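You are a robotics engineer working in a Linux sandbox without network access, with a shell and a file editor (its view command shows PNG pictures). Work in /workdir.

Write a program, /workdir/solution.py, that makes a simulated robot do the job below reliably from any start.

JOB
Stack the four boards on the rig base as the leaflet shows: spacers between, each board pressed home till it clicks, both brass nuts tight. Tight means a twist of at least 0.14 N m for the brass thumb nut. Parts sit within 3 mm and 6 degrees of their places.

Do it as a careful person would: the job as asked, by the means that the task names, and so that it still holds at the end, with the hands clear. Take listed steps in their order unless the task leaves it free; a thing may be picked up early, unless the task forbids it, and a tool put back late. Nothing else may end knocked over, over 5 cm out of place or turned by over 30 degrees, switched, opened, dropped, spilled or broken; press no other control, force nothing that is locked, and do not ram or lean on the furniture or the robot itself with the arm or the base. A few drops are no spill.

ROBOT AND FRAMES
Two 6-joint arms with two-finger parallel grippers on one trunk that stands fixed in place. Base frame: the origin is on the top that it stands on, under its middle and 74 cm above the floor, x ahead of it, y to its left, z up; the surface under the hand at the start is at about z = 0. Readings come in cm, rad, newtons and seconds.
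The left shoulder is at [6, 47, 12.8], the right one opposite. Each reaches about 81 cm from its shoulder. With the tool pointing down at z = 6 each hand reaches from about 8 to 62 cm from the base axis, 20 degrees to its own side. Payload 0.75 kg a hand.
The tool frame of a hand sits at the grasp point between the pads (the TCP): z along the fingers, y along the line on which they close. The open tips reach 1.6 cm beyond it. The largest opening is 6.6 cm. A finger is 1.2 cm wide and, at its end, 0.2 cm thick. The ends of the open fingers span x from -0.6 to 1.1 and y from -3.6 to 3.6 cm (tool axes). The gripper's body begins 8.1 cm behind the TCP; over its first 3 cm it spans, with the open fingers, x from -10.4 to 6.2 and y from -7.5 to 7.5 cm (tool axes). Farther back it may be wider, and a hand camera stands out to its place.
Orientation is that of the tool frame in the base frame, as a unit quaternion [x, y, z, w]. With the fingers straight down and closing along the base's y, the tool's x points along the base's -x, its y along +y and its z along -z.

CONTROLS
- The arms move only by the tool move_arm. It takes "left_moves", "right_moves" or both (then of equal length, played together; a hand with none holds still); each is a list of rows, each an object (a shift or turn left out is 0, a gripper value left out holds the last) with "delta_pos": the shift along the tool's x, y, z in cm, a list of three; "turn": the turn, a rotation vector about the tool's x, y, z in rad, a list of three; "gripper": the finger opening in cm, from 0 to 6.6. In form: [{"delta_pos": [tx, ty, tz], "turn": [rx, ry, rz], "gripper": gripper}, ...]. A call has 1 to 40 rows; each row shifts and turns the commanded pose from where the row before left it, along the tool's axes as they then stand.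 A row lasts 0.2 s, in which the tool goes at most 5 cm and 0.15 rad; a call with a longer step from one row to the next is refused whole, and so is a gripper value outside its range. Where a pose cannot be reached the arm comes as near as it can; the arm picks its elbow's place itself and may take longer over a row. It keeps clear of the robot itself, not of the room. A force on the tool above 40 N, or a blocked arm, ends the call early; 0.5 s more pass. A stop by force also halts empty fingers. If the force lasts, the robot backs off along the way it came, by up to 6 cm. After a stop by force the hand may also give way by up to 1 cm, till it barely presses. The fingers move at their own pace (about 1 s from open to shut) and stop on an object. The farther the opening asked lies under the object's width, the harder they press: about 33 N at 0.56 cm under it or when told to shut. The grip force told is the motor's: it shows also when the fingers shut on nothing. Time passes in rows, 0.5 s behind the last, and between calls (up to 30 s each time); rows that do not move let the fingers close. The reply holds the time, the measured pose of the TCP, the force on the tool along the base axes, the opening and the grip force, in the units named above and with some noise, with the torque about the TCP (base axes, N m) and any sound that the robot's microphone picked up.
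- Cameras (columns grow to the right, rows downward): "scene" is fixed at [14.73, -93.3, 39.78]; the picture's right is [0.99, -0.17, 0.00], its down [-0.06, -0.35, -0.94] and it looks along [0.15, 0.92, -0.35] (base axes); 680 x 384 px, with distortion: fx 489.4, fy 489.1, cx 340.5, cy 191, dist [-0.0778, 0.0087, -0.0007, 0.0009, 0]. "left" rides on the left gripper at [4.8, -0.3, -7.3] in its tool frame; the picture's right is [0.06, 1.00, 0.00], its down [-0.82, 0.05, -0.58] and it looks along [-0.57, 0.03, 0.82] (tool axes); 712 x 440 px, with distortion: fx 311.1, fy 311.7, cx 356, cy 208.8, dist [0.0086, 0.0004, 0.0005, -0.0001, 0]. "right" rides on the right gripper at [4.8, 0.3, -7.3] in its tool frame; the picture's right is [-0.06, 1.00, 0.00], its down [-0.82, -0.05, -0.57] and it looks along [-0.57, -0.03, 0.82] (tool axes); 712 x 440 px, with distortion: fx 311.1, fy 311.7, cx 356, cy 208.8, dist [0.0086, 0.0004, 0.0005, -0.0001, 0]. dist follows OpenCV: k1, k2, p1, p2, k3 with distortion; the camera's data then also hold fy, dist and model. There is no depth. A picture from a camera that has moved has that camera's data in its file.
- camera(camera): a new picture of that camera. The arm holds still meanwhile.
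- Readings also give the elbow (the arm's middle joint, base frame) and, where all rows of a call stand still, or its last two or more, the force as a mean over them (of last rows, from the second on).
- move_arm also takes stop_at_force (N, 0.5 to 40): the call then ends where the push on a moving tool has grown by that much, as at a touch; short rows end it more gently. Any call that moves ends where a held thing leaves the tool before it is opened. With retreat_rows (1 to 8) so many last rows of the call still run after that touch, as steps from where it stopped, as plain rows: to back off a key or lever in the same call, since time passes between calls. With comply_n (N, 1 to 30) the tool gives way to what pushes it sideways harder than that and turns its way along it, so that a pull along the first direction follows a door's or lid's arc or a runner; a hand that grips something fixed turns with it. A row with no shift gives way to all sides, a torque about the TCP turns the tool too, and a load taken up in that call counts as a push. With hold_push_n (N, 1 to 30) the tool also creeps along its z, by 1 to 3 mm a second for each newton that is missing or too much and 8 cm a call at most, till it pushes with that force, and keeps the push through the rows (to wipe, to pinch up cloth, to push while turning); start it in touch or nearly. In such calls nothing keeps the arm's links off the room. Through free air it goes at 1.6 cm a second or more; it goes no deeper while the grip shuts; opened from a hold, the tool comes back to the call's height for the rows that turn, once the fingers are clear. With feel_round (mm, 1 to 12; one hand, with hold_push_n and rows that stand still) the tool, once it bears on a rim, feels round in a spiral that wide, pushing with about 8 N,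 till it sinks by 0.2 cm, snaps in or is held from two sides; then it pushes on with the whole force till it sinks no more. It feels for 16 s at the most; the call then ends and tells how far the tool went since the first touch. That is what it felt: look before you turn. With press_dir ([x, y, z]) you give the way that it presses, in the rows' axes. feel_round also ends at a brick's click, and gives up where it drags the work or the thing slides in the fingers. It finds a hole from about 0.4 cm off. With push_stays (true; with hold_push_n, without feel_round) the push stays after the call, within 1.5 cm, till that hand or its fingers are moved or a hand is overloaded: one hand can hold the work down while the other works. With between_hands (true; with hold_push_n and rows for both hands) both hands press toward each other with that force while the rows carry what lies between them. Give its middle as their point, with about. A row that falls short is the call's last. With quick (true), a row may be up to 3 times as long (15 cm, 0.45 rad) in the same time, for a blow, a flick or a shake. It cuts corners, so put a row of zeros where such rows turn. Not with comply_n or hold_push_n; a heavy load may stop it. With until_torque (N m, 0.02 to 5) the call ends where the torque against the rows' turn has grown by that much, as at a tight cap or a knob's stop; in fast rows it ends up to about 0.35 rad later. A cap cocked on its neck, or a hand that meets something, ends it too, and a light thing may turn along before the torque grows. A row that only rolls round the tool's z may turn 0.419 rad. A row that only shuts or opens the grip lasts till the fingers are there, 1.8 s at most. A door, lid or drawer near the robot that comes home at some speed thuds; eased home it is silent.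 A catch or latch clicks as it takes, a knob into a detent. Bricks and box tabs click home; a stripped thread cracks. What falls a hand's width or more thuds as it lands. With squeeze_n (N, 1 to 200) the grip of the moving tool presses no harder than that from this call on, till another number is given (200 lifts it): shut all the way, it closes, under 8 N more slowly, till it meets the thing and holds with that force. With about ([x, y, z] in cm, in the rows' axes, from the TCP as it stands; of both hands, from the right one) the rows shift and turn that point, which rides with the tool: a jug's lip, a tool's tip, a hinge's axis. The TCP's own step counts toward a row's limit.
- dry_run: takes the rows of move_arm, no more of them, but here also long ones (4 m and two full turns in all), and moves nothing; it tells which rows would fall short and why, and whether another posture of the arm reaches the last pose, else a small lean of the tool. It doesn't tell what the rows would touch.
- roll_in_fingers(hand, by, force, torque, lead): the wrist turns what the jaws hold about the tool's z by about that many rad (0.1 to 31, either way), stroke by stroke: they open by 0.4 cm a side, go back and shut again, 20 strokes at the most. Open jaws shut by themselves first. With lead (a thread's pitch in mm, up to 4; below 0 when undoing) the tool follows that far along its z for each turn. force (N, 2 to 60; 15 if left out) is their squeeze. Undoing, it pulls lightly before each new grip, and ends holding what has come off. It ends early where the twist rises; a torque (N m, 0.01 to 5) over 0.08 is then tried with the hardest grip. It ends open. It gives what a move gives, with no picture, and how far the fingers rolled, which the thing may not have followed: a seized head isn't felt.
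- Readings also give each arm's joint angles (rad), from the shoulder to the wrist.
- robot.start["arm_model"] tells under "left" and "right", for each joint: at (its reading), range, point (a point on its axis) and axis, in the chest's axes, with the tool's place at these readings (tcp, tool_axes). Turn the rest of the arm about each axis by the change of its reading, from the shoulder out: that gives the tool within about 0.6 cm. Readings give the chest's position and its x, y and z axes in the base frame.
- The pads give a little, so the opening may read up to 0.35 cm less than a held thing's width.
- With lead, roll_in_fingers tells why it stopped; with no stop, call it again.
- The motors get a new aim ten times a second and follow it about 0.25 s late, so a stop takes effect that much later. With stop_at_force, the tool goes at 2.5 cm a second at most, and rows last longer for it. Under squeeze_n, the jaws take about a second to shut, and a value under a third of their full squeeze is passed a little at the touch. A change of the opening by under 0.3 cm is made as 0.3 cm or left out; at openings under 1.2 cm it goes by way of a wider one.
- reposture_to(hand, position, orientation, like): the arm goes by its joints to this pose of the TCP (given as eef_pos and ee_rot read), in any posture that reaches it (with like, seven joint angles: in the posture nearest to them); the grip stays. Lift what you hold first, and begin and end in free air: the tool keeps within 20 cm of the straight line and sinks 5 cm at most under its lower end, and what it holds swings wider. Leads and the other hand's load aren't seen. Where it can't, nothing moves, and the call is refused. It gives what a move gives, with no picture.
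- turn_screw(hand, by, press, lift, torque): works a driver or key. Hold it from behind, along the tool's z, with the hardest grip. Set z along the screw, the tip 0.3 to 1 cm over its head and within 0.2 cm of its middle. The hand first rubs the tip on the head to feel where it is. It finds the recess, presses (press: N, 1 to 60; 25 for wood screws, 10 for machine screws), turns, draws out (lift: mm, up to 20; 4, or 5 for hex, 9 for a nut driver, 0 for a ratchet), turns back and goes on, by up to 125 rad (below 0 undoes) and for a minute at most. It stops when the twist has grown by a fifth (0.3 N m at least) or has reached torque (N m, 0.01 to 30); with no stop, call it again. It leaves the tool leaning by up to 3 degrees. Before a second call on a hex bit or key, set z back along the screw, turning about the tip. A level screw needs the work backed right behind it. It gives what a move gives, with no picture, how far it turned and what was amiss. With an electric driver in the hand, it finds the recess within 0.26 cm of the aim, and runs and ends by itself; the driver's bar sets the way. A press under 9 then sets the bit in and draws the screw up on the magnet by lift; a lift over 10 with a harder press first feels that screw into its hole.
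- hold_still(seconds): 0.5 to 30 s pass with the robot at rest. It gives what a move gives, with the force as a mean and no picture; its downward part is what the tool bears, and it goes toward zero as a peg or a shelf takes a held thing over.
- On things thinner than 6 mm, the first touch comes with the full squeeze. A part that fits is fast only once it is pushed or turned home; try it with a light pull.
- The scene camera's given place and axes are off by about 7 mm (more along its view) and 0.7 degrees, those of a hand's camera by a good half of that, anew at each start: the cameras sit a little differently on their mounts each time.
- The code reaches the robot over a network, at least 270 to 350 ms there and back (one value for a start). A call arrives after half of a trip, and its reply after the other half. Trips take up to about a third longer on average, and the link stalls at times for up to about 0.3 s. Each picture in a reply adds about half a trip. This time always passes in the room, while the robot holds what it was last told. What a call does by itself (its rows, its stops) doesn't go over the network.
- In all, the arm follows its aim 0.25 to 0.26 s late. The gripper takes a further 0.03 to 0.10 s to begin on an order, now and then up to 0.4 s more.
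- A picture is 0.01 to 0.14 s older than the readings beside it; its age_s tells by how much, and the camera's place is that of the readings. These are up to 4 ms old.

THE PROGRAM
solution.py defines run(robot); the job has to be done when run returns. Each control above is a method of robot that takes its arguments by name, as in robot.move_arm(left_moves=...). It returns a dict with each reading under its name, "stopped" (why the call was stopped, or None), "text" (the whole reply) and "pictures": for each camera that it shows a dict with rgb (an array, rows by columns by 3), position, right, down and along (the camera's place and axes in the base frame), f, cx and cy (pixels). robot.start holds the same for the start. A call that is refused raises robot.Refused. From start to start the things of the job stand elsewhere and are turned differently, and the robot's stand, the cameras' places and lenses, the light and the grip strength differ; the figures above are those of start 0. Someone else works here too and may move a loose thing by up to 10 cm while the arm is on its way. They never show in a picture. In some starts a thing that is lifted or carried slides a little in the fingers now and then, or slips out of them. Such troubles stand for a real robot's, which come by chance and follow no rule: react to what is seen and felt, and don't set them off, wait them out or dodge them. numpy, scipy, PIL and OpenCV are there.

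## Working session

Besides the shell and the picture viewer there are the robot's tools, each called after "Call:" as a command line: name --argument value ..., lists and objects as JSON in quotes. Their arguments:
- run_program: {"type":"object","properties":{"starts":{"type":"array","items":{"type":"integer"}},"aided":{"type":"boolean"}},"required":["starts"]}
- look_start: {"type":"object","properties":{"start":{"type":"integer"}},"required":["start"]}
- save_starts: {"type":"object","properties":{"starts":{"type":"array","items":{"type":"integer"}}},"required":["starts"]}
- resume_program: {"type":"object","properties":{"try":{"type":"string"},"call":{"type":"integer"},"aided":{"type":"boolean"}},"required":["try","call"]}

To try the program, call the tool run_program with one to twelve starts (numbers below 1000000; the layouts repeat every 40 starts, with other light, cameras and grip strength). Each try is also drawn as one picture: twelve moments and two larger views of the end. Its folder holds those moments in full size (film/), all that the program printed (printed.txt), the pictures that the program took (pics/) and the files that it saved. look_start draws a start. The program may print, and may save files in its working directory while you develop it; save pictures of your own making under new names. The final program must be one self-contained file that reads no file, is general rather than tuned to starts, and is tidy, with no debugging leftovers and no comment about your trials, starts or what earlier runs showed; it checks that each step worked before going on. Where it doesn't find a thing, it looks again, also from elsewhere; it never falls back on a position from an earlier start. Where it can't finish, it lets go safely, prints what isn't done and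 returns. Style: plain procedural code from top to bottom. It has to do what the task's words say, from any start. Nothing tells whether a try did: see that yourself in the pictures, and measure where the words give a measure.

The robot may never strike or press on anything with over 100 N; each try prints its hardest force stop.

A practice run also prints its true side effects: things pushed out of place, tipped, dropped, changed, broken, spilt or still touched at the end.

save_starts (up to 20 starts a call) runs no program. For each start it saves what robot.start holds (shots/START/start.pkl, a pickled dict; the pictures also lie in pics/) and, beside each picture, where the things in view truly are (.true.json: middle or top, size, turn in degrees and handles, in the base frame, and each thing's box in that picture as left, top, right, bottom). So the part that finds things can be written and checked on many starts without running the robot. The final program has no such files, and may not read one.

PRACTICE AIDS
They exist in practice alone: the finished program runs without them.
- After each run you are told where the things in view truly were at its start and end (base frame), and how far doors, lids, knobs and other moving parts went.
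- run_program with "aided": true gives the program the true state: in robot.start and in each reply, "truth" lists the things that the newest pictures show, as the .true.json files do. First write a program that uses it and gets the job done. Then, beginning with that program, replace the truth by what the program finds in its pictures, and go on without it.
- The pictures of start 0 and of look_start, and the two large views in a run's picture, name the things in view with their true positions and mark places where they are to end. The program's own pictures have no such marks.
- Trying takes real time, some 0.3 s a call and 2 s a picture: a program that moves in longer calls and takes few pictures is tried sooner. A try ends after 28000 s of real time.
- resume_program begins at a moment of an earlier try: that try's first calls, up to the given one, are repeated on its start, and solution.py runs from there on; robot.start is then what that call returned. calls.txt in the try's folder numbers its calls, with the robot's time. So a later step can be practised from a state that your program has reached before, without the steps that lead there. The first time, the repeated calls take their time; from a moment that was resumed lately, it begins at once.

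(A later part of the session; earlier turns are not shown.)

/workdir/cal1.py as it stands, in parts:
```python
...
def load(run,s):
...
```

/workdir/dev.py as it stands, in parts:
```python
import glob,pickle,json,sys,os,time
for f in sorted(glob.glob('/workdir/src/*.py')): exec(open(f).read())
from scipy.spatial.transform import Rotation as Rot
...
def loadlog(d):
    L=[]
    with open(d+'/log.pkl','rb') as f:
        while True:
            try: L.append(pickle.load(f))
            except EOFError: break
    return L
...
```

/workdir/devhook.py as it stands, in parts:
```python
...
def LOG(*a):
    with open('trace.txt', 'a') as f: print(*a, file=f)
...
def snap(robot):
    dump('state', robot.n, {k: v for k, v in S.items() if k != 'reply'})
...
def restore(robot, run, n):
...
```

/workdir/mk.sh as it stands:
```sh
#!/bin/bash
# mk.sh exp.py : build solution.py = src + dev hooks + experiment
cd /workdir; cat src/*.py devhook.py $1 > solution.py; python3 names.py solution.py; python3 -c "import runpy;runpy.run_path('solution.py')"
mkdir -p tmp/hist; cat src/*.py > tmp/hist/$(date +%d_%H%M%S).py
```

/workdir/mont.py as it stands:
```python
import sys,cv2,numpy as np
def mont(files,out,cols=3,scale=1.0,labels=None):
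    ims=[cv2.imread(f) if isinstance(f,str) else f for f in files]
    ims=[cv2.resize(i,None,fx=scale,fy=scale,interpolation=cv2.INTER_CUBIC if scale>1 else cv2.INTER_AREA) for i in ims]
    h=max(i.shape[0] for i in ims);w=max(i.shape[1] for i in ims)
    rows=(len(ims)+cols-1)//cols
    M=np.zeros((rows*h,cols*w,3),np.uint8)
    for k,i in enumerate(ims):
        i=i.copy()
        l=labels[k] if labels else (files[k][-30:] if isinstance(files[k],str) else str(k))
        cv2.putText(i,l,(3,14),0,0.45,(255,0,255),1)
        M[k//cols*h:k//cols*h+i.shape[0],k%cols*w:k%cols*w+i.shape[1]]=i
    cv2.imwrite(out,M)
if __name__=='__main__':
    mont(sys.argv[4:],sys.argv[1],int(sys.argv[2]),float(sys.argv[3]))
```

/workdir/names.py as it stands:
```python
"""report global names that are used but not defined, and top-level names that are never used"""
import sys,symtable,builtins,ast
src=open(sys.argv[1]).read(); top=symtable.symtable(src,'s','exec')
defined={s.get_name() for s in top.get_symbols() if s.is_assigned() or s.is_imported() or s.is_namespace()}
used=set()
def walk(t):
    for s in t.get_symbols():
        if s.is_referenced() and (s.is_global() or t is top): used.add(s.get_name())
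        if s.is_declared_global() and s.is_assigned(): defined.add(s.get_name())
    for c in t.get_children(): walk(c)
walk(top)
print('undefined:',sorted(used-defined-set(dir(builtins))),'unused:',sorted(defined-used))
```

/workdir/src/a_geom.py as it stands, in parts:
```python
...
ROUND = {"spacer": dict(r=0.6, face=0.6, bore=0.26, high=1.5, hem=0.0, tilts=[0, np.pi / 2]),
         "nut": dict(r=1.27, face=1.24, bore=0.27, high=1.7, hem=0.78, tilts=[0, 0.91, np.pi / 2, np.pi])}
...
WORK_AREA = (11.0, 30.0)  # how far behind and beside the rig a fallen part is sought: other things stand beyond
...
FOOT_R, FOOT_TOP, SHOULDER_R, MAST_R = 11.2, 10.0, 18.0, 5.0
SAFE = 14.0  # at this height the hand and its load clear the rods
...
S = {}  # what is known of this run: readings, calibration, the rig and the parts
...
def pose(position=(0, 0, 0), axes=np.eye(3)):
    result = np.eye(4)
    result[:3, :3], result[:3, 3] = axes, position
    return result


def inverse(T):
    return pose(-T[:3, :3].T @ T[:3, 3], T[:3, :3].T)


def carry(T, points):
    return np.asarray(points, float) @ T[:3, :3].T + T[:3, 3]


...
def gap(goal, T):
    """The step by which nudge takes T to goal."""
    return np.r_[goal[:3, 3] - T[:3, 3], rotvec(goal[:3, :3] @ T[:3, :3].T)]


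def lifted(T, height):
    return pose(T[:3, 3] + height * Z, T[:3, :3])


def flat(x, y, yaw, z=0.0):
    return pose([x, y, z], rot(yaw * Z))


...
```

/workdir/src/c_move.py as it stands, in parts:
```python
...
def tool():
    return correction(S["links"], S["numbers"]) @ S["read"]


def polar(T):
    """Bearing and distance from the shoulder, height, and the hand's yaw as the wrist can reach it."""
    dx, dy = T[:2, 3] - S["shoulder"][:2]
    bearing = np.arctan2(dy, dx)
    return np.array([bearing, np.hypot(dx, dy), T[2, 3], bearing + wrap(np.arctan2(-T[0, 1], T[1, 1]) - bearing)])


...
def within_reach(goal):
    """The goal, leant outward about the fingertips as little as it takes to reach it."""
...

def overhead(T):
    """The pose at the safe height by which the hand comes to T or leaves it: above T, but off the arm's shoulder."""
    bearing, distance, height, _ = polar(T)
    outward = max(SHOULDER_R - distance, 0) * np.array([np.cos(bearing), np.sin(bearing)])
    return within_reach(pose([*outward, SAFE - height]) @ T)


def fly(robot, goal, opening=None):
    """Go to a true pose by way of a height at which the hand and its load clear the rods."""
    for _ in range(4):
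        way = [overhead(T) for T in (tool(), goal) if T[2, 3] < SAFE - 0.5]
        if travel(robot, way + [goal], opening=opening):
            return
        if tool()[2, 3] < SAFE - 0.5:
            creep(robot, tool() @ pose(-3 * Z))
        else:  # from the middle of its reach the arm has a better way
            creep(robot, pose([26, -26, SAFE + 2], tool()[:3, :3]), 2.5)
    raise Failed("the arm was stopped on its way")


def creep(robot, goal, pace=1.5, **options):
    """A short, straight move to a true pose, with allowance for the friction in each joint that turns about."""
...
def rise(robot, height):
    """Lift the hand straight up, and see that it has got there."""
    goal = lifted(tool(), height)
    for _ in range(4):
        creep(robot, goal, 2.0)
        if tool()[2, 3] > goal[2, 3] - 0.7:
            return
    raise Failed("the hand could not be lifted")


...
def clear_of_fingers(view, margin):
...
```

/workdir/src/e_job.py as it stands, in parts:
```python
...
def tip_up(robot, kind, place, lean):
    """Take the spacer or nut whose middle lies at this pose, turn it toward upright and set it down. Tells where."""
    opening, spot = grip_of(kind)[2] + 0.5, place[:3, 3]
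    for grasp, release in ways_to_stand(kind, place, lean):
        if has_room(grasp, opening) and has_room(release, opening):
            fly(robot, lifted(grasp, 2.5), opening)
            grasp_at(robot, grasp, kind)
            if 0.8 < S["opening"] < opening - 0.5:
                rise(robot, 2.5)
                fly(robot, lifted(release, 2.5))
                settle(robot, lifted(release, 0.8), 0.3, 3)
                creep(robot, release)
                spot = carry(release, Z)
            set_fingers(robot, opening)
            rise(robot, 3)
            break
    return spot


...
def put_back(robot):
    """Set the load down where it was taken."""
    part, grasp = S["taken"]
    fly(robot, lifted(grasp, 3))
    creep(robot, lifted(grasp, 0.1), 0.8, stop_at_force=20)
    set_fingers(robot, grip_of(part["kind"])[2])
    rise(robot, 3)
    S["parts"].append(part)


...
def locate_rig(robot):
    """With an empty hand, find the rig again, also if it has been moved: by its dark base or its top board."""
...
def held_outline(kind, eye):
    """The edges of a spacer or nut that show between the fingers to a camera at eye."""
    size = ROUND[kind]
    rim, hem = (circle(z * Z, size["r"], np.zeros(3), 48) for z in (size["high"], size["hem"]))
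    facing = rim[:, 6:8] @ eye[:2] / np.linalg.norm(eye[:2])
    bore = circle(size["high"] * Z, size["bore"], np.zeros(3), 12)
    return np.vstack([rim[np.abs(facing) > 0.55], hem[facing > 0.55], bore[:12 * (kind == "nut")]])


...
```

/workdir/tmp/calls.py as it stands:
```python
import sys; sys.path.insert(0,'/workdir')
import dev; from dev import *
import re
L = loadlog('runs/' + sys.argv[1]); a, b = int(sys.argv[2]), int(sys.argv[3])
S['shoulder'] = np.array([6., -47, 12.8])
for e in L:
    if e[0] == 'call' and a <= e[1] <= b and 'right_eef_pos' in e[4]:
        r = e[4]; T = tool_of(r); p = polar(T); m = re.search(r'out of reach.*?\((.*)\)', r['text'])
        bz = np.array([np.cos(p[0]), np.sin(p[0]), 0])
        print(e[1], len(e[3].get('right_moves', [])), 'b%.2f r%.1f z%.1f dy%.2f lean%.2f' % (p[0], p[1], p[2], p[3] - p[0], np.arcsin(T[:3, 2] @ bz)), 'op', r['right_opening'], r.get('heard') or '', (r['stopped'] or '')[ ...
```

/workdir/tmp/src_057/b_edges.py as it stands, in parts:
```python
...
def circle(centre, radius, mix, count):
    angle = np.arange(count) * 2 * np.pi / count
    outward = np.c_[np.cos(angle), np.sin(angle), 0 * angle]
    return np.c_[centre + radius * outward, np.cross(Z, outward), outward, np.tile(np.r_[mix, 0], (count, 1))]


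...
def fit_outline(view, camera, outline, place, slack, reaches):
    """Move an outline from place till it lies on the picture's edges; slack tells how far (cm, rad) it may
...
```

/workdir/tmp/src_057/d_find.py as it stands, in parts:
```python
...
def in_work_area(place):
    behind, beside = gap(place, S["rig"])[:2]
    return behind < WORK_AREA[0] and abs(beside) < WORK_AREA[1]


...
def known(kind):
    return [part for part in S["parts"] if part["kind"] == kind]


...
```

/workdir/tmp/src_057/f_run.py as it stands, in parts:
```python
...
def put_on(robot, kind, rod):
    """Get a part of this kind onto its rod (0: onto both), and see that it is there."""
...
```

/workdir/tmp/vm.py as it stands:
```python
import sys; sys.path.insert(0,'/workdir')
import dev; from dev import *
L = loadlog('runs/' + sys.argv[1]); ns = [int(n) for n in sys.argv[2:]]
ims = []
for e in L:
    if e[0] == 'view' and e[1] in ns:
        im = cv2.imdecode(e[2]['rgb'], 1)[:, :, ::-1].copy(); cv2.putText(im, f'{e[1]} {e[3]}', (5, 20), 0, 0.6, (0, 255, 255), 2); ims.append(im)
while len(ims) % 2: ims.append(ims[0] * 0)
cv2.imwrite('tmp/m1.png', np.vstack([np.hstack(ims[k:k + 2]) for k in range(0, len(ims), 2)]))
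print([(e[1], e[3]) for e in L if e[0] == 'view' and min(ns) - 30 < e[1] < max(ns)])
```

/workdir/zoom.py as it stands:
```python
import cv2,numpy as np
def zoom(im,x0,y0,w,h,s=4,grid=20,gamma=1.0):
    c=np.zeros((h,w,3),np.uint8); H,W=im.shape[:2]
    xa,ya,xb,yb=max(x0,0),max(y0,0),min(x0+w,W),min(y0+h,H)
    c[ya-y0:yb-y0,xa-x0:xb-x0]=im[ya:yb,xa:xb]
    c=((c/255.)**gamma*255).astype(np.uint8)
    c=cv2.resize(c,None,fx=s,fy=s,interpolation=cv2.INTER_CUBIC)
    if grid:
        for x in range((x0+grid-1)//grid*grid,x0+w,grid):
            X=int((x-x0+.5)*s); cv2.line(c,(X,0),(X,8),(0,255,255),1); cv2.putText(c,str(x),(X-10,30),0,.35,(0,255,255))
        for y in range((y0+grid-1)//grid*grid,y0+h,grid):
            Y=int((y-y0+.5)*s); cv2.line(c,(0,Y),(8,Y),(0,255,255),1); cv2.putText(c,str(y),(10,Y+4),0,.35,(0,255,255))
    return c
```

View /workdir/tmp/m1.png

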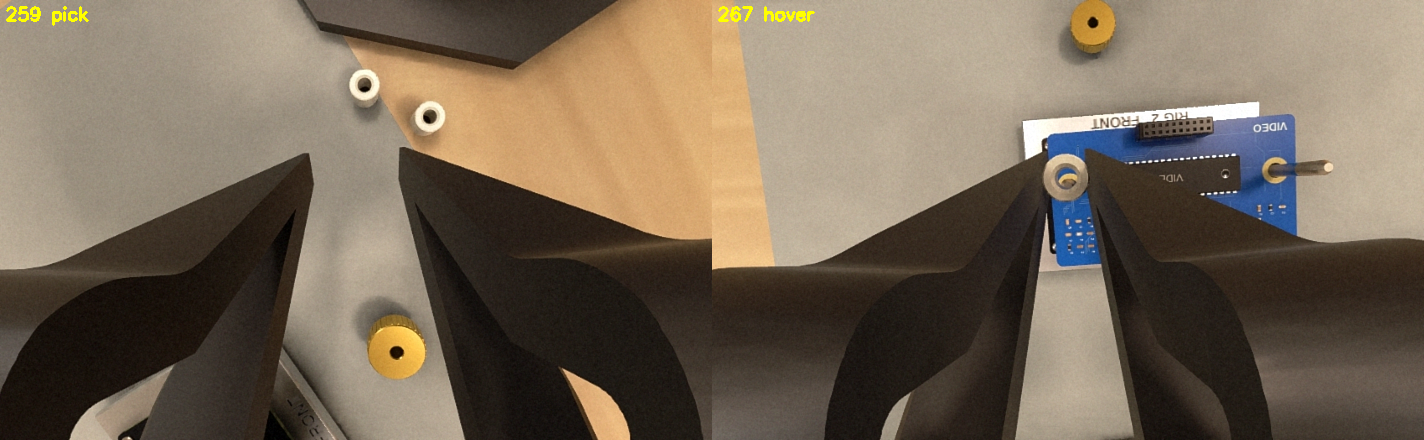

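```bash
cd /workdir && cat > tmp/tl.py <<'EOF'
import sys; sys.path.insert(0,'/workdir')
import dev; from dev import *
dev.trace = lambda *a: None
def new_outline(kind, eye):
    size = ROUND[kind]
    rim, hem = (circle(z * Z, size["r"], np.zeros(3), 48) for z in (size["high"], size["hem"]))
    between, facing = np.abs(rim[:, 6]) > 0.55, rim[:, 6:8] @ eye[:2] > size["r"] + 0.6
    bore = circle(size["high"] * Z, size["bore"], np.zeros(3), 12)
    return np.vstack([rim[between], hem[between & facing], bore[:12 * (kind == "nut")]])
old_outline = held_outline
for run in sys.argv[1:]:
    L = loadlog('runs/' + run)
    for e in L:
        if e[0] == 'view' and e[3] == 'hover' and e[4]['load'] in ROUND:
            v = dict(e[2]); v['rgb'] = cv2.imdecode(v['rgb'], 1).astype(np.float32); S.update(e[4]); v['clear'] = clear_of_fingers(v, 5)
            part, g = S['taken']; held = inverse(g) @ flat(*part['place'][:2, 3], polar(g)[3]); held[1, 3] = 0
            cam = inverse(v['tool']) @ v['camera']; eye = carry(inverse(held), cam[:3, 3]); out = []
            for f in (old_outline, new_outline):
                fits = [fit_outline(v, cam, f(S['load'], eye), pose(s * X) @ held, [0.3, 0.1, 0.05, 0.01, 0.03, 0], (4, 3, 2, 2)) for s in np.arange(-0.6, 0.61, 0.15)]
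                b = max(fits, key=lambda fit: fit[2]); out.append('%.2f %2d %s' % (b[1], b[2], (10 * gap(b[0], held)[:3]).round(1)))
            if abs(eye[0]) < 4.5 or '-v' in run: print(run, e[1], S['load'], 'eye', eye.round(1), ' | '.join(out))
EOF
OMP_NUM_THREADS=1 timeout 500 python3 tmp/tl.py 063_start4418 063_start3391 063_start4090 $(cd runs; for d in 037_* 039_*; do [ -f $d/log.pkl ] && echo $d; done | head -14)
```

```text
063_start4418 42 spacer eye [-4.   0.4  8.3] 1.00 30 [-0.7  0.8  0.9] | 1.00 31 [-0.8  0.8  0.9]
063_start4418 69 spacer eye [-4.   0.4  8.4] 0.75 24 [-0.6  0.8  0.1] | 0.76 25 [-0.5  0.8  0.1]
063_start4418 112 spacer eye [-4.   0.4  8.4] 0.71 24 [0.1 0.9 0.4] | 0.69 24 [0.1 0.9 0.4]
063_start4418 129 spacer eye [-4.2  0.4  8.4] 0.97 31 [0.1 0.8 0.9] | 0.97 32 [0.1 0.8 1. ]
063_start4418 178 spacer eye [-3.8  0.4  8.6] 0.82 27 [ 0.4  0.8 -0. ] | 0.82 27 [ 0.4  0.7 -0. ]
063_start4418 199 spacer eye [-4.   0.4  8.4] 1.00 35 [1.3 0.8 0.8] | 1.00 35 [1.3 0.7 0.8]
063_start4418 267 spacer eye [-0.1  0.4  9.4] 0.00  0 [-6.  0.  0.] | 0.84 16 [0.5 1.  0.3]
063_start3391 59 spacer eye [-2.7  0.4  9.3] 0.91 30 [-1.1 -0.5 -0.1] | 0.88 29 [-1.1 -0.5 -0.1]
063_start3391 122 spacer eye [-2.2  0.4  9.3] 0.97 30 [-0.5 -0.4  0.2] | 0.97 30 [-0.5 -0.4  0.2]
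063_start3391 145 spacer eye [-3.7  0.3  8.8] 0.72 23 [-0.5 -0.4  0.4] | 0.72 23 [-0.5 -0.4  0.4]
063_start3391 193 spacer eye [-3.7  0.4  8.8] 0.80 24 [-0.9 -0.4  0.5] | 0.80 24 [-0.9 -0.4  0.5]
063_start3391 211 spacer eye [-3.9  0.4  8.6] 0.97 29 [-0.5 -0.5  0.7] | 0.97 30 [-0.4 -0.5  0.7]
063_start3391 256 spacer eye [-3.7  0.4  8.8] 0.62 20 [-0.3 -0.4  0.1] | 0.62 20 [-0.3 -0.4  0.1]
063_start3391 272 spacer eye [-3.8  0.4  8.7] 0.67 20 [-0.2 -0.4  0.1] | 0.67 20 [-0.2 -0.4  0.1]
063_start3391 318 nut eye [-3.8  0.4  8.8] 0.90 47 [-0.3 -0.4  1.1] | 0.89 47 [-0.3 -0.4  1.1]
063_start3391 416 nut eye [-3.8  0.4  8.9] 0.79 41 [-0.2 -0.3  1. ] | 0.81 44 [-0.3 -0.4  1.1]
063_start4090 110 spacer eye [-4.4  0.3  9. ] 0.88 29 [-0.4  1.   0.5] | 0.88 29 [-0.4  1.   0.5]
037_start1125 52 spacer eye [-3.9  0.1  9.1] 0.83 24 [-1.5 -0.5  0.4] | 0.83 24 [-1.5 -0.5  0.4]
037_start1125 73 spacer eye [-3.9  0.   9.3] 0.76 26 [-0.9 -0.5  0.4] | 0.76 26 [-0.9 -0.5  0.4]
037_start1125 121 spacer eye [-4.   0.1  9.2] 0.72 23 [-0.2 -0.4  0.1] | 0.72 23 [-0.2 -0.4  0.1]
037_start1125 142 spacer eye [-3.9  0.1  9.3] 0.72 23 [-1.5 -0.4  0.2] | 0.72 23 [-1.5 -0.4  0.2]
037_start1125 191 spacer eye [-3.9  0.1  9.2] 0.73 22 [-0.4 -0.4  0.2] | 0.73 22 [-0.4 -0.4  0.2]
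037_start1125 208 spacer eye [-1.4  0.1 10.1] 0.86 25 [-0.4 -0.5 -0. ] | 0.85 23 [-0.4 -0.4 -0. ]
037_start1125 253 spacer eye [-3.9  0.1  9.2] 0.72 21 [-1.4 -0.2  0.4] | 0.72 21 [-1.4 -0.2  0.4]
037_start1125 271 spacer eye [-3.9  0.   9.2] 0.72 21 [-1.4 -0.4  0.2] | 0.72 21 [-1.4 -0.4  0.2]
037_start1125 325 nut eye [-4.   0.1  9.3] 0.73 37 [-0.3 -0.4  0.7] | 0.73 37 [-0.3 -0.4  0.7]
037_start1125 420 nut eye [-4.1  0.1  9.3] 0.65 33 [-1.1 -0.2  0.7] | 0.65 33 [-1.1 -0.2  0.7]
037_start1166 243 spacer eye [-4.4  0.5  9.7] 0.74 23 [-1.3 -0.8  0.2] | 0.75 24 [-1.3 -0.8  0.2]
037_start1166 421 nut eye [-4.4  0.5  9.7] 0.77 41 [-0.2 -0.7  0.4] | 0.74 40 [-0.2 -0.7  0.4]
037_start1209 35 spacer eye [-4.3  0.   9.6] 0.79 23 [-0.6 -0.4  0.4] | 0.79 23 [-0.6 -0.4  0.4]
037_start1209 97 spacer eye [-4.4  0.1  9.6] 0.71 20 [-0.2 -0.3  0.2] | 0.71 20 [-0.2 -0.3  0.2]
037_start1209 116 spacer eye [-4.4  0.1  9.6] 0.86 25 [-0.2 -0.3  0.5] | 0.86 25 [-0.2 -0.3  0.5]
037_start1209 168 spacer eye [-4.4  0.   9.7] 0.70 21 [-0.3 -0.4  0.2] | 0.70 21 [-0.3 -0.4  0.2]
037_start1209 238 spacer eye [-4.4  0.1  9.8] 0.77 24 [-0.1 -0.4  0.2] | 0.77 24 [-0.1 -0.4  0.2]
037_start1209 256 spacer eye [-4.4  0.1  9.6] 0.90 26 [-0.7 -0.3  0.6] | 0.90 26 [-0.7 -0.3  0.6]
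037_start1209 306 nut eye [-4.4  0.   9.8] 0.89 48 [-0.  -0.4  0.9] | 0.89 48 [-0.  -0.4  0.9]
037_start1209 405 nut eye [-4.5  0.1 10. ] 0.89 47 [-0.  -0.3  0.8] | 0.89 47 [-0.  -0.3  0.8]
037_start1250 43 spacer eye [-4.2  0.3  9. ] 0.76 26 [-0.5 -0.8  0.4] | 0.76 26 [-0.5 -0.8  0.4]
037_start1250 60 spacer eye [-4.2  0.3  9. ] 0.76 22 [-0.7 -0.8  0.3] | 0.76 22 [-0.7 -0.8  0.3]
037_start1250 109 spacer eye [-4.2  0.3  8.8] 0.69 22 [-0.7 -0.8  0.1] | 0.69 22 [-0.7 -0.8  0.1]
037_start1250 126 spacer eye [-4.2  0.3  8.9] 0.73 22 [-0.7 -0.8  0.3] | 0.73 22 [-0.7 -0.8  0.3]
037_start1250 175 spacer eye [-4.2  0.3  9. ] 0.78 25 [-0.9 -0.8  0.3] | 0.79 26 [-0.9 -0.7  0.3]
037_start1250 194 spacer eye [-4.1  0.2  8.9] 0.77 27 [-2.  -0.8  0.2] | 0.77 27 [-2.  -0.8  0.2]
037_start1250 250 spacer eye [-4.3  0.3  8.7] 0.87 26 [-1.6 -0.7  0.4] | 0.87 26 [-1.6 -0.7  0.4]
037_start1250 268 spacer eye [-4.1  0.2 10. ] 0.91 30 [-1.9 -0.9  0.6] | 0.91 30 [-1.9 -0.9  0.6]
037_start1250 318 nut eye [-4.2  0.2  9. ] 0.82 42 [-0.2 -0.9  0.6] | 0.82 42 [-0.2 -0.9  0.6]
037_start1250 419 nut eye [-4.3  0.3  9. ] 0.81 43 [-1.1 -0.6  0.6] | 0.81 43 [-1.1 -0.6  0.6]
037_start1291 50 spacer eye [-4.1  0.4  8.8] 0.72 23 [-0.5  0.   0.2] | 0.70 23 [-0.5  0.   0.2]
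037_start1291 113 spacer eye [-1.7  0.4  9.6] 0.80 24 [-0.  -0.2 -0.3] | 0.86 25 [ 0.  -0.1 -0.3]
037_start1291 134 spacer eye [-4.1  0.4  8.5] 0.73 24 [-0.4 -0.3  0.5] | 0.73 24 [-0.4 -0.3  0.5]
037_start1291 180 spacer eye [-4.2  0.4  8.7] 0.67 22 [-0.6 -0.1  0.1] | 0.67 22 [-0.6 -0.1  0.1]
037_start1291 241 spacer eye [-4.2  0.4  8.8] 0.74 23 [-0.3 -0.   0.2] | 0.74 23 [-0.3 -0.   0.2]
037_start1291 259 spacer eye [-4.2  0.4  8.8] 0.72 23 [-0.7 -0.   0.2] | 0.72 23 [-0.7 -0.   0.2]
037_start1291 307 nut eye [-4.3  0.4  8.9] 0.76 39 [ 0.1 -0.1  0.6] | 0.79 42 [0.3 0.  0.4]
037_start1291 416 nut eye [-4.2  0.5  8.9] 0.71 37 [-0.5  0.1  0.6] | 0.72 39 [-0.5  0.1  0.6]
037_start1332 45 spacer eye [-4.3  0.2  9.1] 0.84 26 [ 0.3 -1.1  0.7] | 0.84 26 [ 0.3 -1.1  0.7]
037_start1332 72 spacer eye [-4.3  0.2  9.5] 0.88 30 [-0.4 -1.2  0.5] | 0.88 30 [-0.4 -1.2  0.5]
037_start1332 124 spacer eye [-4.3  0.2  9.3] 0.74 23 [-0.7 -1.1  0.7] | 0.74 23 [-0.7 -1.1  0.7]
037_start1332 149 spacer eye [-4.4  0.2  9.4] 0.81 26 [-0.5 -1.3  0.4] | 0.81 26 [-0.5 -1.3  0.4]
037_start1332 200 spacer eye [-4.   0.2  9.4] 0.73 24 [-0.8 -1.1  0.2] | 0.73 24 [-0.8 -1.1  0.2]
037_start1332 219 spacer eye [-4.3  0.2  9.2] 0.83 25 [-1.2 -1.1  0.6] | 0.83 25 [-1.2 -1.1  0.6]
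037_start1332 264 spacer eye [-4.3  0.2  9.4] 0.71 22 [-0.9 -1.1  0.4] | 0.71 22 [-0.9 -1.1  0.4]
037_start1332 288 spacer eye [-4.3  0.2  9.1] 0.60 18 [ 0.8 -1.   0.1] | 0.60 18 [ 0.8 -1.   0.1]
037_start1332 343 nut eye [-4.3  0.2  9.5] 0.80 43 [-0.8 -1.1  1.1] | 0.80 43 [-0.8 -1.1  1.1]
037_start1332 453 nut eye [-4.2  0.2  9.5] 0.67 37 [-0.8 -1.1  0.8] | 0.67 37 [-0.8 -1.1  0.8]
037_start1373 45 spacer eye [-4.2  0.3  9. ] 0.72 23 [-0.6  0.1  0.1] | 0.72 23 [-0.6  0.1  0.1]
037_start1373 68 spacer eye [-4.2  0.3  9. ] 0.73 24 [-0.4  0.1  0.1] | 0.73 24 [-0.4  0.1  0.1]
037_start1373 121 spacer eye [-4.2  0.3  9.2] 0.80 28 [-0.8 -0.1  0.4] | 0.80 28 [-0.8 -0.1  0.4]
037_start1373 143 spacer eye [-4.2  0.3  8.9] 0.83 24 [-1.   0.1  0.4] | 0.83 24 [-1.   0.1  0.4]
037_start1373 200 spacer eye [-4.2  0.3  9. ] 0.73 22 [-0.4  0.1  0.2] | 0.73 22 [-0.4  0.1  0.2]
037_start1373 220 spacer eye [-4.2  0.3  8.9] 0.74 23 [-0.7  0.1  0.2] | 0.74 23 [-0.7  0.1  0.2]
037_start1373 264 spacer eye [-4.3  0.3  9.1] 0.72 23 [-0.5  0.1  0.2] | 0.72 23 [-0.5  0.1  0.2]
037_start1373 281 spacer eye [-4.2  0.3  8.9] 0.71 22 [-0.7  0.2  0.2] | 0.71 22 [-0.7  0.2  0.2]
037_start1373 331 nut eye [-4.3  0.3  9.1] 0.79 42 [-0.2  0.2  0.4] | 0.79 41 [-0.2  0.2  0.4]
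037_start1373 451 nut eye [-4.2  0.3  9.2] 0.73 37 [0.7 0.1 0.3] | 0.72 38 [0.7 0.2 0.2]
037_start1414 74 spacer eye [-4.2  0.2  8.8] 0.75 24 [-0.4  0.2  0.3] | 0.75 24 [-0.4  0.2  0.3]
037_start1414 118 spacer eye [-4.3  0.2  8.8] 0.84 27 [0.3 0.1 0.7] | 0.84 27 [0.3 0.1 0.7]
037_start1414 135 spacer eye [-4.2  0.2  8.8] 0.85 29 [-0.2  0.2  0.8] | 0.85 29 [-0.2  0.2  0.8]
037_start1414 183 spacer eye [-3.5  0.1  9.1] 0.81 25 [-0.3  0.1  0.5] | 0.81 25 [-0.3  0.1  0.5]
037_start1414 200 spacer eye [-4.3  0.2  8.8] 0.72 23 [0.1 0.2 0.5] | 0.72 23 [0.1 0.2 0.5]
037_start1414 249 spacer eye [-4.2  0.2  8.8] 0.73 24 [0.1 0.2 0.4] | 0.73 24 [0.1 0.2 0.4]
037_start1414 315 nut eye [-4.2  0.2  9.1] 0.80 44 [-0.1  0.2  0.8] | 0.80 44 [-0.1  0.2  0.8]
037_start1414 414 nut eye [-4.3  0.2  9. ] 0.70 37 [0.3 0.2 0.8] | 0.70 37 [0.3 0.2 0.8]
037_start1456 44 spacer eye [-4.4 -0.1  9.7] 0.70 21 [-0.5  0.7  0.2] | 0.70 21 [-0.5  0.7  0.2]
037_start1456 64 spacer eye [-4.3 -0.1  9.8] 0.74 23 [0.2 0.6 0.1] | 0.74 23 [0.2 0.6 0.1]
037_start1456 116 spacer eye [-4.4 -0.1  9.8] 0.79 27 [0.3 0.7 0.2] | 0.79 27 [0.3 0.7 0.2]
037_start1456 132 spacer eye [-4.5 -0.1  9.6] 0.97 32 [-0.4  0.6  0.7] | 0.97 32 [-0.4  0.6  0.7]
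037_start1456 201 spacer eye [-4.4 -0.2  9.6] 0.80 24 [-0.4  0.6  0.3] | 0.80 24 [-0.4  0.6  0.3]
037_start1456 268 spacer eye [-4.4 -0.1  9.7] 0.82 27 [-0.6  0.6  0.4] | 0.82 27 [-0.6  0.6  0.4]
037_start1456 426 nut eye [-4.4 -0.   9.9] 0.89 47 [1.2 0.6 0.6] | 0.89 47 [1.2 0.6 0.6]
037_start1497 52 spacer eye [-4.4  0.7  9.7] 0.76 22 [-1.4 -0.3  0.4] | 0.76 22 [-1.4 -0.3  0.4]
037_start1497 68 spacer eye [-4.2  0.6  9.8] 0.69 20 [-1.1 -0.3  0.1] | 0.69 20 [-1.1 -0.3  0.1]
037_start1497 114 spacer eye [-4.4  0.6  9.7] 0.84 27 [-0.4 -0.4  0.4] | 0.85 28 [-0.4 -0.4  0.4]
037_start1497 132 spacer eye [-1.4  0.7 10.7] 0.67 18 [ 0.2 -0.3  0.1] | 0.62 15 [ 0.1 -0.3  0.1]
037_start1497 182 spacer eye [-2.4  0.6 10.4] 0.90 27 [-1.  -0.5  0.1] | 0.90 28 [-1.  -0.5  0.1]
037_start1497 201 spacer eye [-4.2  0.6  9.9] 0.68 23 [-0.4 -0.4  0.1] | 0.69 24 [-0.4 -0.4  0.1]
037_start1497 246 spacer eye [-4.3  0.7  9.7] 0.68 19 [-1.  -0.3  0.2] | 0.68 19 [-1.  -0.3  0.2]
037_start1497 263 spacer eye [-4.2  0.7  9.8] 0.72 23 [-1.  -0.3  0.2] | 0.72 23 [-1.  -0.3  0.2]
037_start1497 312 nut eye [-4.3  0.6  9.9] 0.80 40 [ 0.1 -0.2  0.7] | 0.78 40 [ 0.1 -0.3  0.8]
037_start1497 448 nut eye [-4.2  0.6  9.9] 0.81 42 [-0.9 -0.4  0.9] | 0.80 43 [-1.  -0.4  1. ]
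037_start1538 178 spacer eye [-0.1 -0.  11. ] 0.93 25 [ 0.  -0.5 -0. ] | 0.89 16 [-0.8 -0.5 -0.1]
```

```bash
cd /workdir && python3 - <<'EOF'
import glob
def sub(old, new):
    hits = [p for p in glob.glob('src/*.py') if old in open(p).read()]
    assert len(hits) == 1 and open(hits[0]).read().count(old) == 1, (old, hits)
    s = open(hits[0]).read(); open(hits[0], 'w').write(s.replace(old, new))
sub('''    facing = rim[:, 6:8] @ eye[:2] / np.linalg.norm(eye[:2])
''', '''    between, facing = np.abs(rim[:, 6]) > 0.55, rim[:, 6:8] @ eye[:2] > size["r"] + 0.6
''')
sub('rim[np.abs(facing) > 0.55], hem[facing > 0.55]', 'rim[between], hem[between & facing]')
sub('''def overhead(T):
    """The pose at the safe height by which the hand comes to T or leaves it: above T, but off the arm's shoulder."""
    bearing, distance, height, _ = polar(T)
    outward = max(SHOULDER_R - distance, 0) * np.array([np.cos(bearing), np.sin(bearing)])
    return within_reach(pose([*outward, SAFE - height]) @ T)
''', '''def raised(T, height):
    """A hand pose lifted by height and, if it is close to the arm's shoulder, also drawn away from that."""
    bearing, distance, _, _ = polar(T)
    outward = max(SHOULDER_R - distance, 0) * min(height / 8, 1)
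    return pose([outward * np.cos(bearing), outward * np.sin(bearing), height]) @ T
''')
sub('way = [overhead(T) for T in', 'way = [within_reach(raised(T, SAFE - T[2, 3])) for T in')
sub('''    """Lift the hand straight up, and see that it has got there."""
    goal = lifted(tool(), height)''', '''    """Lift the hand, and see that it has got there."""
    goal = raised(tool(), height)''')
sub('fly(robot, lifted(grasp, 3))', 'fly(robot, raised(grasp, 3))')
sub('fly(robot, lifted(grasp, 2.5), opening)', 'fly(robot, raised(grasp, 2.5), opening)')
sub('fly(robot, lifted(release, 2.5))', 'fly(robot, raised(release, 2.5))')
EOF
cat > exp/e24.py <<'EOF'

def run(robot):
    robot = restore(robot, '063_start4418', 265)
    try:
        S['load'] = 'spacer'
        put_back(robot); LOG('== put back', robot.n); locate_rig(robot)
        S['parts'] = [p for p in S['parts'] if p['kind'] != 'spacer' or p is S['taken'][0]] + [p for p in known('spacer') if p is not S['taken'][0]]
        put_on(robot, 'spacer', -1); put_on(robot, 'spacer', 1)
    except Exception: LOG('== FAIL', traceback.format_exc()[-200:].strip())
    snap(robot)
EOF
sed -i "s/robot = restore(robot, '063_start4418', 265)/robot = restore(robot, '063_start4418', 265); S['taken'] = next(e[4]['taken'] for e in loadall('063_start4418') if e[0] == 'view' and e[1] == 267); S['parts'] = next(e[4]['parts'] for e in loadall('063_start4418') if e[0] == 'view' and e[1] == 267)/" exp/e24.py
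cat >> exp/e24.py <<'EOF'
def loadall(run):
    L = []
    with open(f'/workdir/runs/{run}/log.pkl', 'rb') as f:
        while True:
            try: L.append(pickle.load(f))
            except EOFError: return L
EOF
./mk.sh exp/e24.py
```

```text
undefined: [] unused: ['copy', 'own', 'time']
```

Call:
resume_program --try "063_start4418" --call 265 --aided true

```text
start 4418: the program ran to its end; ended at 608 s after 69 calls; force stops 4, the hardest at 49 N; side effects: stack leaflet is still touched; picture: runs/064_start4418/film.png
truly, at the start (base frame, cm): nylon spacer middle [20.7, -22.0, 0.8], turned -64.0 degrees; nylon spacer middle [19.9, -34.2, 0.8], turned -122.0 degrees; nylon spacer middle [14.9, -20.8, 0.8], turned 165.0 degrees; nylon spacer middle [20.6, -38.1, 0.8], turned -58.0 degrees; nylon spacer middle [17.0, -8.0, 0.8], turned -21.0 degrees; nylon spacer middle [16.0, -39.5, 0.8], turned -78.0 degrees; nylon spacer middle [16.2, -12.7, 0.8], turned -111.0 degrees; nylon spacer middle [34.7, -53.4, 0.8], turned -51.0 degrees; green rig board middle [37.7, -42.1, 1.1], turned -77.0 degrees; red rig board middle [28.2, -7.8, 1.1], turned -76.0 degrees; blue rig board middle [28.3, -41.5, 1.1], turned -99.0 degrees; white rig board middle [38.8, -10.8, 1.1], turned -92.0 degrees; brass thumb nut middle [16.8, -27.7, 0.9], turned -100.0 degrees; brass thumb nut middle [20.9, -29.4, 0.9], turned -90.0 degrees; thumb nut middle [23.0, 31.2, 11.4], turned -90.0 degrees; leaflet middle [57.0, -32.4, 13.3], turned -84.0 degrees
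truly, at the end (base frame, cm): nylon spacer middle [10.3, -33.0, 0.6], turned -130.0 degrees; nylon spacer middle [29.2, -31.0, 7.7], turned -140.0 degrees; green rig board middle [30.1, -26.9, 3.5], turned -94.0 degrees; red rig board middle [30.1, -26.9, 5.2], turned -94.0 degrees; blue rig board middle [30.1, -26.9, 6.9], turned -94.0 degrees; white rig board middle [34.9, -8.6, 1.1], turned -98.0 degrees; brass thumb nut middle [16.8, -27.7, 0.9], turned -100.0 degrees; brass thumb nut middle [20.9, -29.4, 0.9], turned -90.0 degrees; rig base middle [30.1, -26.9, 4.8], turned -94.0 degrees; leaflet middle [38.7, -13.5, 16.2], turned -98.0 degrees; thumb nut middle [23.0, 31.2, 11.4], turned -90.0 degrees; processor card middle [23.0, 28.2, 6.6], turned -90.0 degrees; card stand middle [22.0, 39.0, 2.2], turned -90.0 degrees; cage lid middle [23.0, 24.0, 11.5], turned -90.0 degrees; new card middle [23.0, 25.4, 6.6], turned -90.0 degrees; leaflet middle [59.7, 26.5, 13.3], turned -91.0 degrees
```

```bash
cd /workdir && cp tmp/final_057.py solution.py; cut -c1-140 runs/064_start4418/trace.txt | grep -v "^ *[0-9]* rig" | head -50; python3 tmp/calls.py 064_start4418 266 500 | grep -i "row\|force\|thud"
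```

```text
== put back 269
271 put_on spacer -1 t 482.7
   273 round 0.93 37 [-0.26  0.03  0.01]
   287 load 1.00 18 [ 0.1  0.9  0.6  0.1 -1.2  0. ]
   290 aligned [ 0.6  0.   0.8  0.4 -0.3  0.2] F [-2.8, -1.0, 0.7] Tz 0.01
   291 down [-0.   0.6  5.7 -0.1  0.2 -0.3] F [0.6, 1.1, 3.8] Tz 0.0
   292 seated [ 0.2  0.7 -1.1 -0.2  0.2  0. ] F [0.7, 0.0, 2.7] Tz -0.05
   296 spacer 12
296 put_on spacer 1 t 522.7
  ! 327 move_arm None stopped in row 9 (right hand): the force on the tool passed its limit at 49 N (the readings are from after the 2.54
  ! 329 move_arm None stopped in row 4 (right hand): the force on the tool passed its limit at 40 N (the readings are from after the 2.54
  ! 331 move_arm None stopped in row 19 (right hand): the force on the tool passed its limit at 42 N (the readings are from after th 2.53
  ! 333 move_arm None stopped in row 11 (right hand): the force on the tool passed its limit at 40 N (the readings are from after th 2.54
== FAIL ^^^^^^^^^^^^^^^^^^^^^^^^^^^^^^^^^^^^^^^^^^^^^^^^^^^^^^^^^^^
  File "solution.py", line 459, in fly
    raise Failed("the arm was stopped on its way")
<run_path>.Failed: the arm was stopped on its way
275 2 b0.67 r13.5 z3.5 dy0.42 lean-0.44 op 2.53   row 1: the arm would meet the robot's body; short by 0.5 cm and 0.017 rad
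276 2 b0.67 r13.5 z3.5 dy0.42 lean-0.44 op 2.53   row 1: the arm would meet the robot's body; short by 0.3 cm and 0.017 rad
277 2 b0.67 r13.5 z3.5 dy0.42 lean-0.44 op 2.53   row 1: the arm would meet the robot's body; short by 0.4 cm and 0.017 rad
278 2 b0.67 r13.5 z3.5 dy0.42 lean-0.44 op 2.53   row 1: the arm would meet the robot's body; short by 0.3 cm and 0.017 rad
279 2 b0.67 r13.4 z3.5 dy0.42 lean-0.45 op 2.53   row 1: the arm would meet the robot's body; short by 0.3 cm and 0.017 rad
282 2 b0.67 r13.4 z3.5 dy0.42 lean-0.45 op 2.53   row 1: the arm would meet the robot's body; short by 0.3 cm and 0.017 rad
327 11 b0.02 r52.6 z16.1 dy0.02 lean-0.00 op 2.54  stopped in row 9 (right hand): the force 
329 19 b0.68 r31.5 z19.1 dy-0.69 lean0.14 op 2.54  stopped in row 4 (right hand): the force 
331 21 b0.07 r52.4 z15.8 dy0.03 lean0.04 op 2.53  stopped in row 19 (right hand): the forc 
333 19 b0.34 r45.1 z15.7 dy-0.20 lean0.09 op 2.54  stopped in row 11 (right hand): the forc 
```

```bash
cd /workdir && python3 tmp/calls.py 064_start4418 296 335 | cut -c1-70; cat > tmp/parts.py <<'EOF'
import sys; sys.path.insert(0,'/workdir')
import dev; from dev import *
L = loadlog('runs/' + sys.argv[1]); last = None
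for e in L:
    if e[0] in ('view', 'state') and e[1] >= int(sys.argv[2]):
        st = e[4] if e[0] == 'view' else e[2]
        t = [(p['kind'], *map(float, p['place'][:2, 3].round(1)), round(float(p['score']), 2)) for p in st['parts']]
        if t != last: print(e[1], e[0], t)
        last = t
EOF
python3 tmp/parts.py 064_start4418 296; python3 tmp/vm.py 064_start4418 298 300 324 326
```

```text
297 7 b0.52 r15.0 z23.4 dy0.05 lean-0.00 op 6.6   
299 5 b0.84 r14.8 z24.3 dy0.09 lean0.01 op 6.6   
301 6 b0.45 r22.3 z23.9 dy0.04 lean-0.01 op 6.6   
303 6 b0.11 r13.6 z17.9 dy0.06 lean-0.18 op 6.6   
305 4 b0.10 r17.5 z23.9 dy0.06 lean-0.00 op 6.6   
307 13 b1.26 r12.3 z19.8 dy0.10 lean-0.00 op 6.6   
309 6 b1.03 r24.9 z23.6 dy0.03 lean-0.01 op 6.6   
311 5 b0.73 r28.6 z23.9 dy0.04 lean-0.00 op 6.6   
313 10 b-0.14 r22.2 z23.8 dy0.03 lean-0.01 op 6.6   
315 7 b-0.63 r13.5 z17.9 dy0.07 lean-0.19 op 6.6   
317 14 b0.37 r32.1 z23.4 dy0.03 lean-0.02 op 6.6   
319 11 b-0.43 r18.6 z23.9 dy0.03 lean0.00 op 6.6   
321 8 b0.03 r30.4 z23.5 dy0.03 lean-0.01 op 6.6   
323 15 b1.37 r25.1 z23.5 dy0.06 lean-0.01 op 6.6   
325 18 b0.00 r36.5 z23.4 dy0.03 lean-0.03 op 6.6   
327 11 b0.02 r52.6 z16.1 dy0.02 lean-0.00 op 2.54  stopped in row 9 (r
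328 17 b0.73 r30.3 z19.1 dy-0.75 lean0.12 op 2.54   
329 19 b0.68 r31.5 z19.1 dy-0.69 lean0.14 op 2.54  stopped in row 4 (r
330 4 b0.80 r29.7 z18.4 dy-0.78 lean0.22 op 2.54   
331 21 b0.07 r52.4 z15.8 dy0.03 lean0.04 op 2.53  stopped in row 19 (r
332 16 b0.73 r30.0 z19.0 dy-0.69 lean0.15 op 2.54   
333 19 b0.34 r45.1 z15.7 dy-0.20 lean0.09 op 2.54  stopped in row 11 (
334 11 b0.77 r29.6 z19.0 dy-0.66 lean0.17 op 2.54   
296 view [('white', 38.6, -10.3, 1.0), ('nut', 20.9, -29.1, 0.87), ('nut', 16.7, -27.4, 0.93)]
300 view [('white', 38.6, -10.3, 1.0), ('nut', 20.9, -29.1, 0.84), ('nut', 16.7, -27.4, 0.9)]
302 view [('white', 38.6, -10.3, 1.0), ('nut', 21.0, -29.0, 0.84), ('nut', 16.8, -27.4, 0.84)]
304 view [('white', 38.6, -10.3, 1.0), ('nut', 16.8, -27.4, 0.84), ('nut', 20.9, -29.0, 0.87)]
306 view [('white', 38.6, -10.3, 1.0), ('nut', 20.9, -29.0, 0.87), ('nut', 16.7, -27.4, 0.93)]
308 view [('white', 38.6, -10.3, 1.0), ('nut', 16.7, -27.4, 0.93), ('nut', 20.9, -29.1, 0.97)]
310 view [('white', 38.6, -10.3, 1.0), ('nut', 20.9, -29.1, 0.97), ('nut', 16.8, -27.4, 0.86)]
312 view [('nut', 16.8, -27.4, 0.86), ('white', 38.6, -10.3, 1.0), ('nut', 20.9, -29.0, 0.93)]
314 view [('nut', 16.8, -27.4, 0.86), ('nut', 20.9, -29.0, 0.93), ('white', 38.6, -10.3, 1.0)]
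316 view [('nut', 16.8, -27.4, 0.86), ('nut', 20.9, -29.0, 0.93), ('white', 38.6, -10.3, 1.0), ('nut', 54.0, -50.6, 0.27)]
334 state [('nut', 16.8, -27.4, 0.86), ('nut', 20.9, -29.0, 0.93), ('white', 38.6, -10.3, 1.0), ('nut', 54.0, -50.6, 0.27), ('spacer', 58.4, -45.2, 0.29)]
[(271, 'locate_rig'), (273, 'pick'), (287, 'hover'), (296, 'is_in_place'), (298, 'next_part'), (300, 'next_part'), (302, 'next_part'), (304, 'next_part'), (306, 'next_part'), (308, 'next_part'), (310, 'next_part'), (312, 'next_part'), (314, 'next_part'), (316, 'next_part'), (318, 'next_part'), (320, 'next_part'), (322, 'next_part'), (324, 'next_part')]
```

View /workdir/tmp/m1.png

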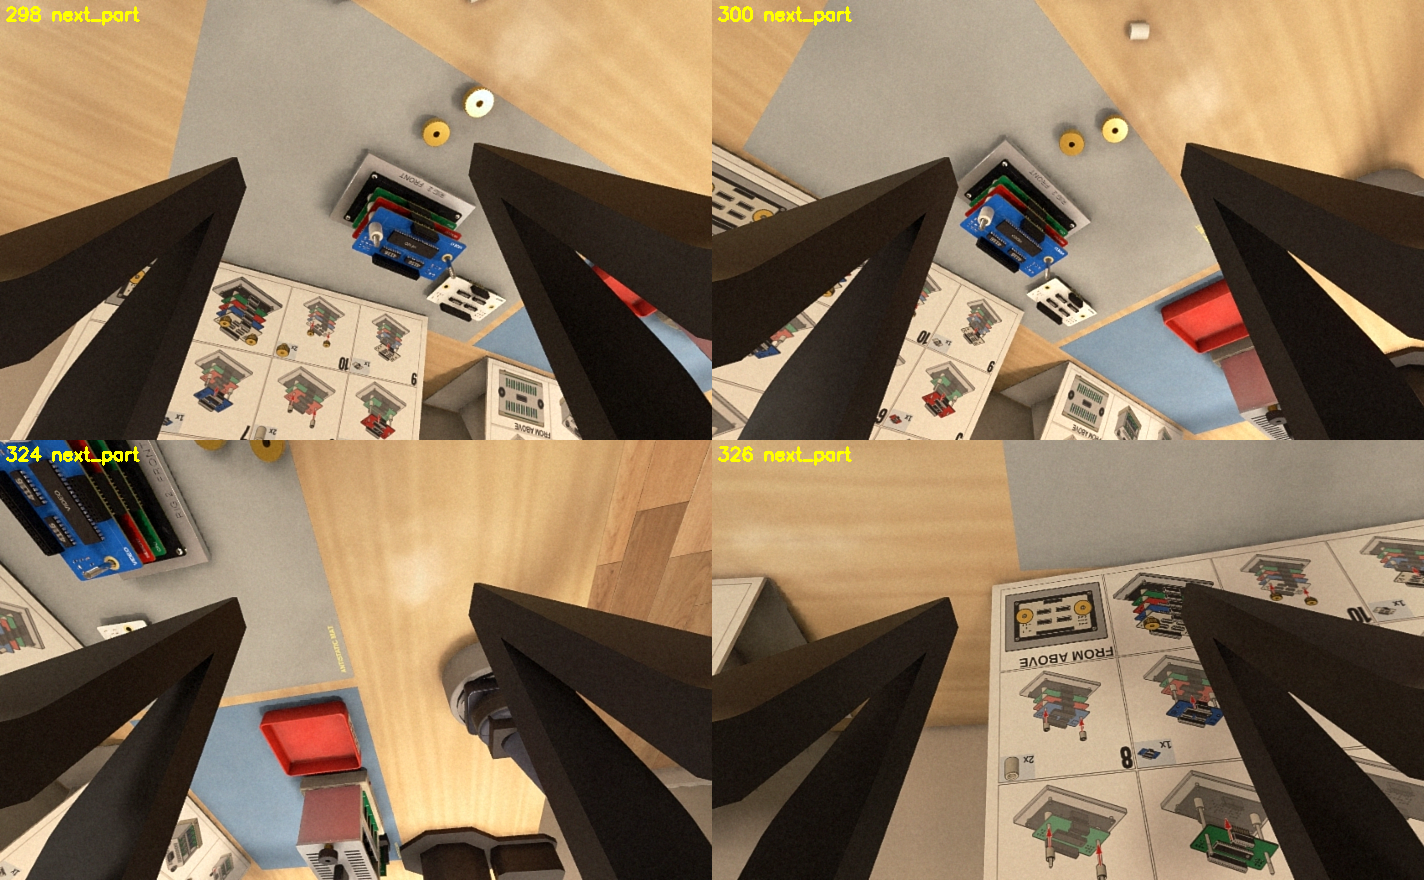

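```bash
cd /workdir && cat > tmp/leaf.py <<'EOF'
import json, glob, numpy as np
out = []
for s in range(40):
    T = {}
    for f in glob.glob(f'/workdir/shots/{s}/pics/*.true.json'):
        j = json.load(open(f)); j = j if isinstance(j, list) else j.get('things', j)
        for t in j:
            c = t.get('centre') or t.get('middle')
            if t['name'] == 'rig base' or t['name'] == 'leaflet' and -45 < c[1] < 5: T[t['name']] = t
    if len(T) == 2:
        l, r = T['leaflet'], T['rig base']; a = np.radians(l['yaw'] + 90)
        out.append((round(l['centre'][0] - r['centre'][0] - l['size'][1] / 2 * np.cos(a) - l['size'][0] / 2 * abs(np.sin(a)), 1), s, l['size']))
print(sorted(out)[:8], len(out))
EOF
python3 tmp/leaf.py; grep -n "WORK_AREA\|in_work_area" src/*.py
```

```text
[(np.float64(12.6), 39, [42.0, 19.3, 26.5])] 1
src/a_geom.py:29:WORK_AREA = (11.0, 30.0)  # how far behind and beside the rig a fallen part is sought: other things stand beyond
src/d_find.py:101:def in_work_area(place):
src/d_find.py:103:    return behind < WORK_AREA[0] and abs(beside) < WORK_AREA[1]
src/d_find.py:176:    spots = [spot for spot in spots if in_work_area(spot) and
src/e_job.py:100:    return (all(hand_room(U, opening) > 0.5 for U in with_wrist) and behind < WORK_AREA[0] + 6 and
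```

```bash
cd /workdir && cat > tmp/leaf.py <<'EOF'
import json, glob, numpy as np
out = []
for s in range(40):
    T = {}
    for f in glob.glob(f'/workdir/shots/{s}/pics/*.true.json'):
        j = json.load(open(f)); j = j if isinstance(j, list) else j.get('things', j)
        for t in j:
            c = t.get('centre') or t.get('middle')
            if t['name'] == 'rig base' or t['name'] == 'leaflet' and -45 < c[1] < 5: T[t['name']] = t
    if len(T) == 2: out.append((s, T['leaflet']['centre'], T['leaflet']['yaw'], T['leaflet']['size'], T['rig base']['centre']))
import pickle
for d in glob.glob('/workdir/runs/03[79]_*/log.pkl') + glob.glob('/workdir/runs/063_*/log.pkl'):
    T = {}
    with open(d, 'rb') as f:
        for k in range(80):
            e = pickle.load(f)
            if e[0] == 'call':
                for t in e[4].get('truth') or []:
                    if t['name'] == 'rig base' or t['name'] == 'leaflet' and -45 < t['centre'][1] < 5: T[t['name']] = t
    if len(T) == 2: out.append((d[-13:-8], T['leaflet']['centre'], T['leaflet']['yaw'], T['leaflet']['size'], T['rig base']['centre']))
print(sorted((round(c[0] - r[0] - z[1] / 2, 1), round(y + 90)) for s, c, y, z, r in out))
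EOF
python3 tmp/leaf.py
```

```text
[(14.3, -5), (14.8, 3), (16.9, 6), (16.9, 6), (17.1, -6), (17.1, 1), (18.2, 1)]
```

```bash
cd /workdir && cat > tmp/sub.py <<'EOF'
import glob
def sub(old, new):
    hits = [p for p in glob.glob('/workdir/src/*.py') if old in open(p).read()]
    assert len(hits) == 1 and open(hits[0]).read().count(old) == 1, (old, hits)
    s = open(hits[0]).read(); open(hits[0], 'w').write(s.replace(old, new))
EOF
python3 - <<'EOF'
import sys; sys.path.insert(0, 'tmp'); from sub import sub
sub('WORK_AREA = (11.0, 30.0)  # how far behind and beside the rig a fallen part is sought: other things stand beyond',
    'WORK_AREA = (12.0, 30.0)  # how far behind and beside the rig parts are sought: the leaflet and more stand beyond')
sub('def in_work_area(place):', 'def in_work_area(place, wider=0.0):')
sub('abs(beside) < WORK_AREA[1]\n', 'abs(beside) < WORK_AREA[1] + wider\n')
sub('behind < WORK_AREA[0] + 6', 'behind < WORK_AREA[0] + 3')
sub('if rim > 0.08:', 'if rim > 0.08 and in_work_area(flat(x, y, 0), 7):')
sub('''        if tool()[2, 3] < SAFE - 0.5:
            creep(robot, tool() @ pose(-3 * Z))
''', '''        if S["reply"]["stopped"]:  # it has met something, and would meet it again
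            break
        if tool()[2, 3] < SAFE - 0.5:
            creep(robot, tool() @ pose(-3 * Z))
''')
EOF
./mk.sh exp/e24.py
```

```text
undefined: [] unused: ['copy', 'own', 'time']
```

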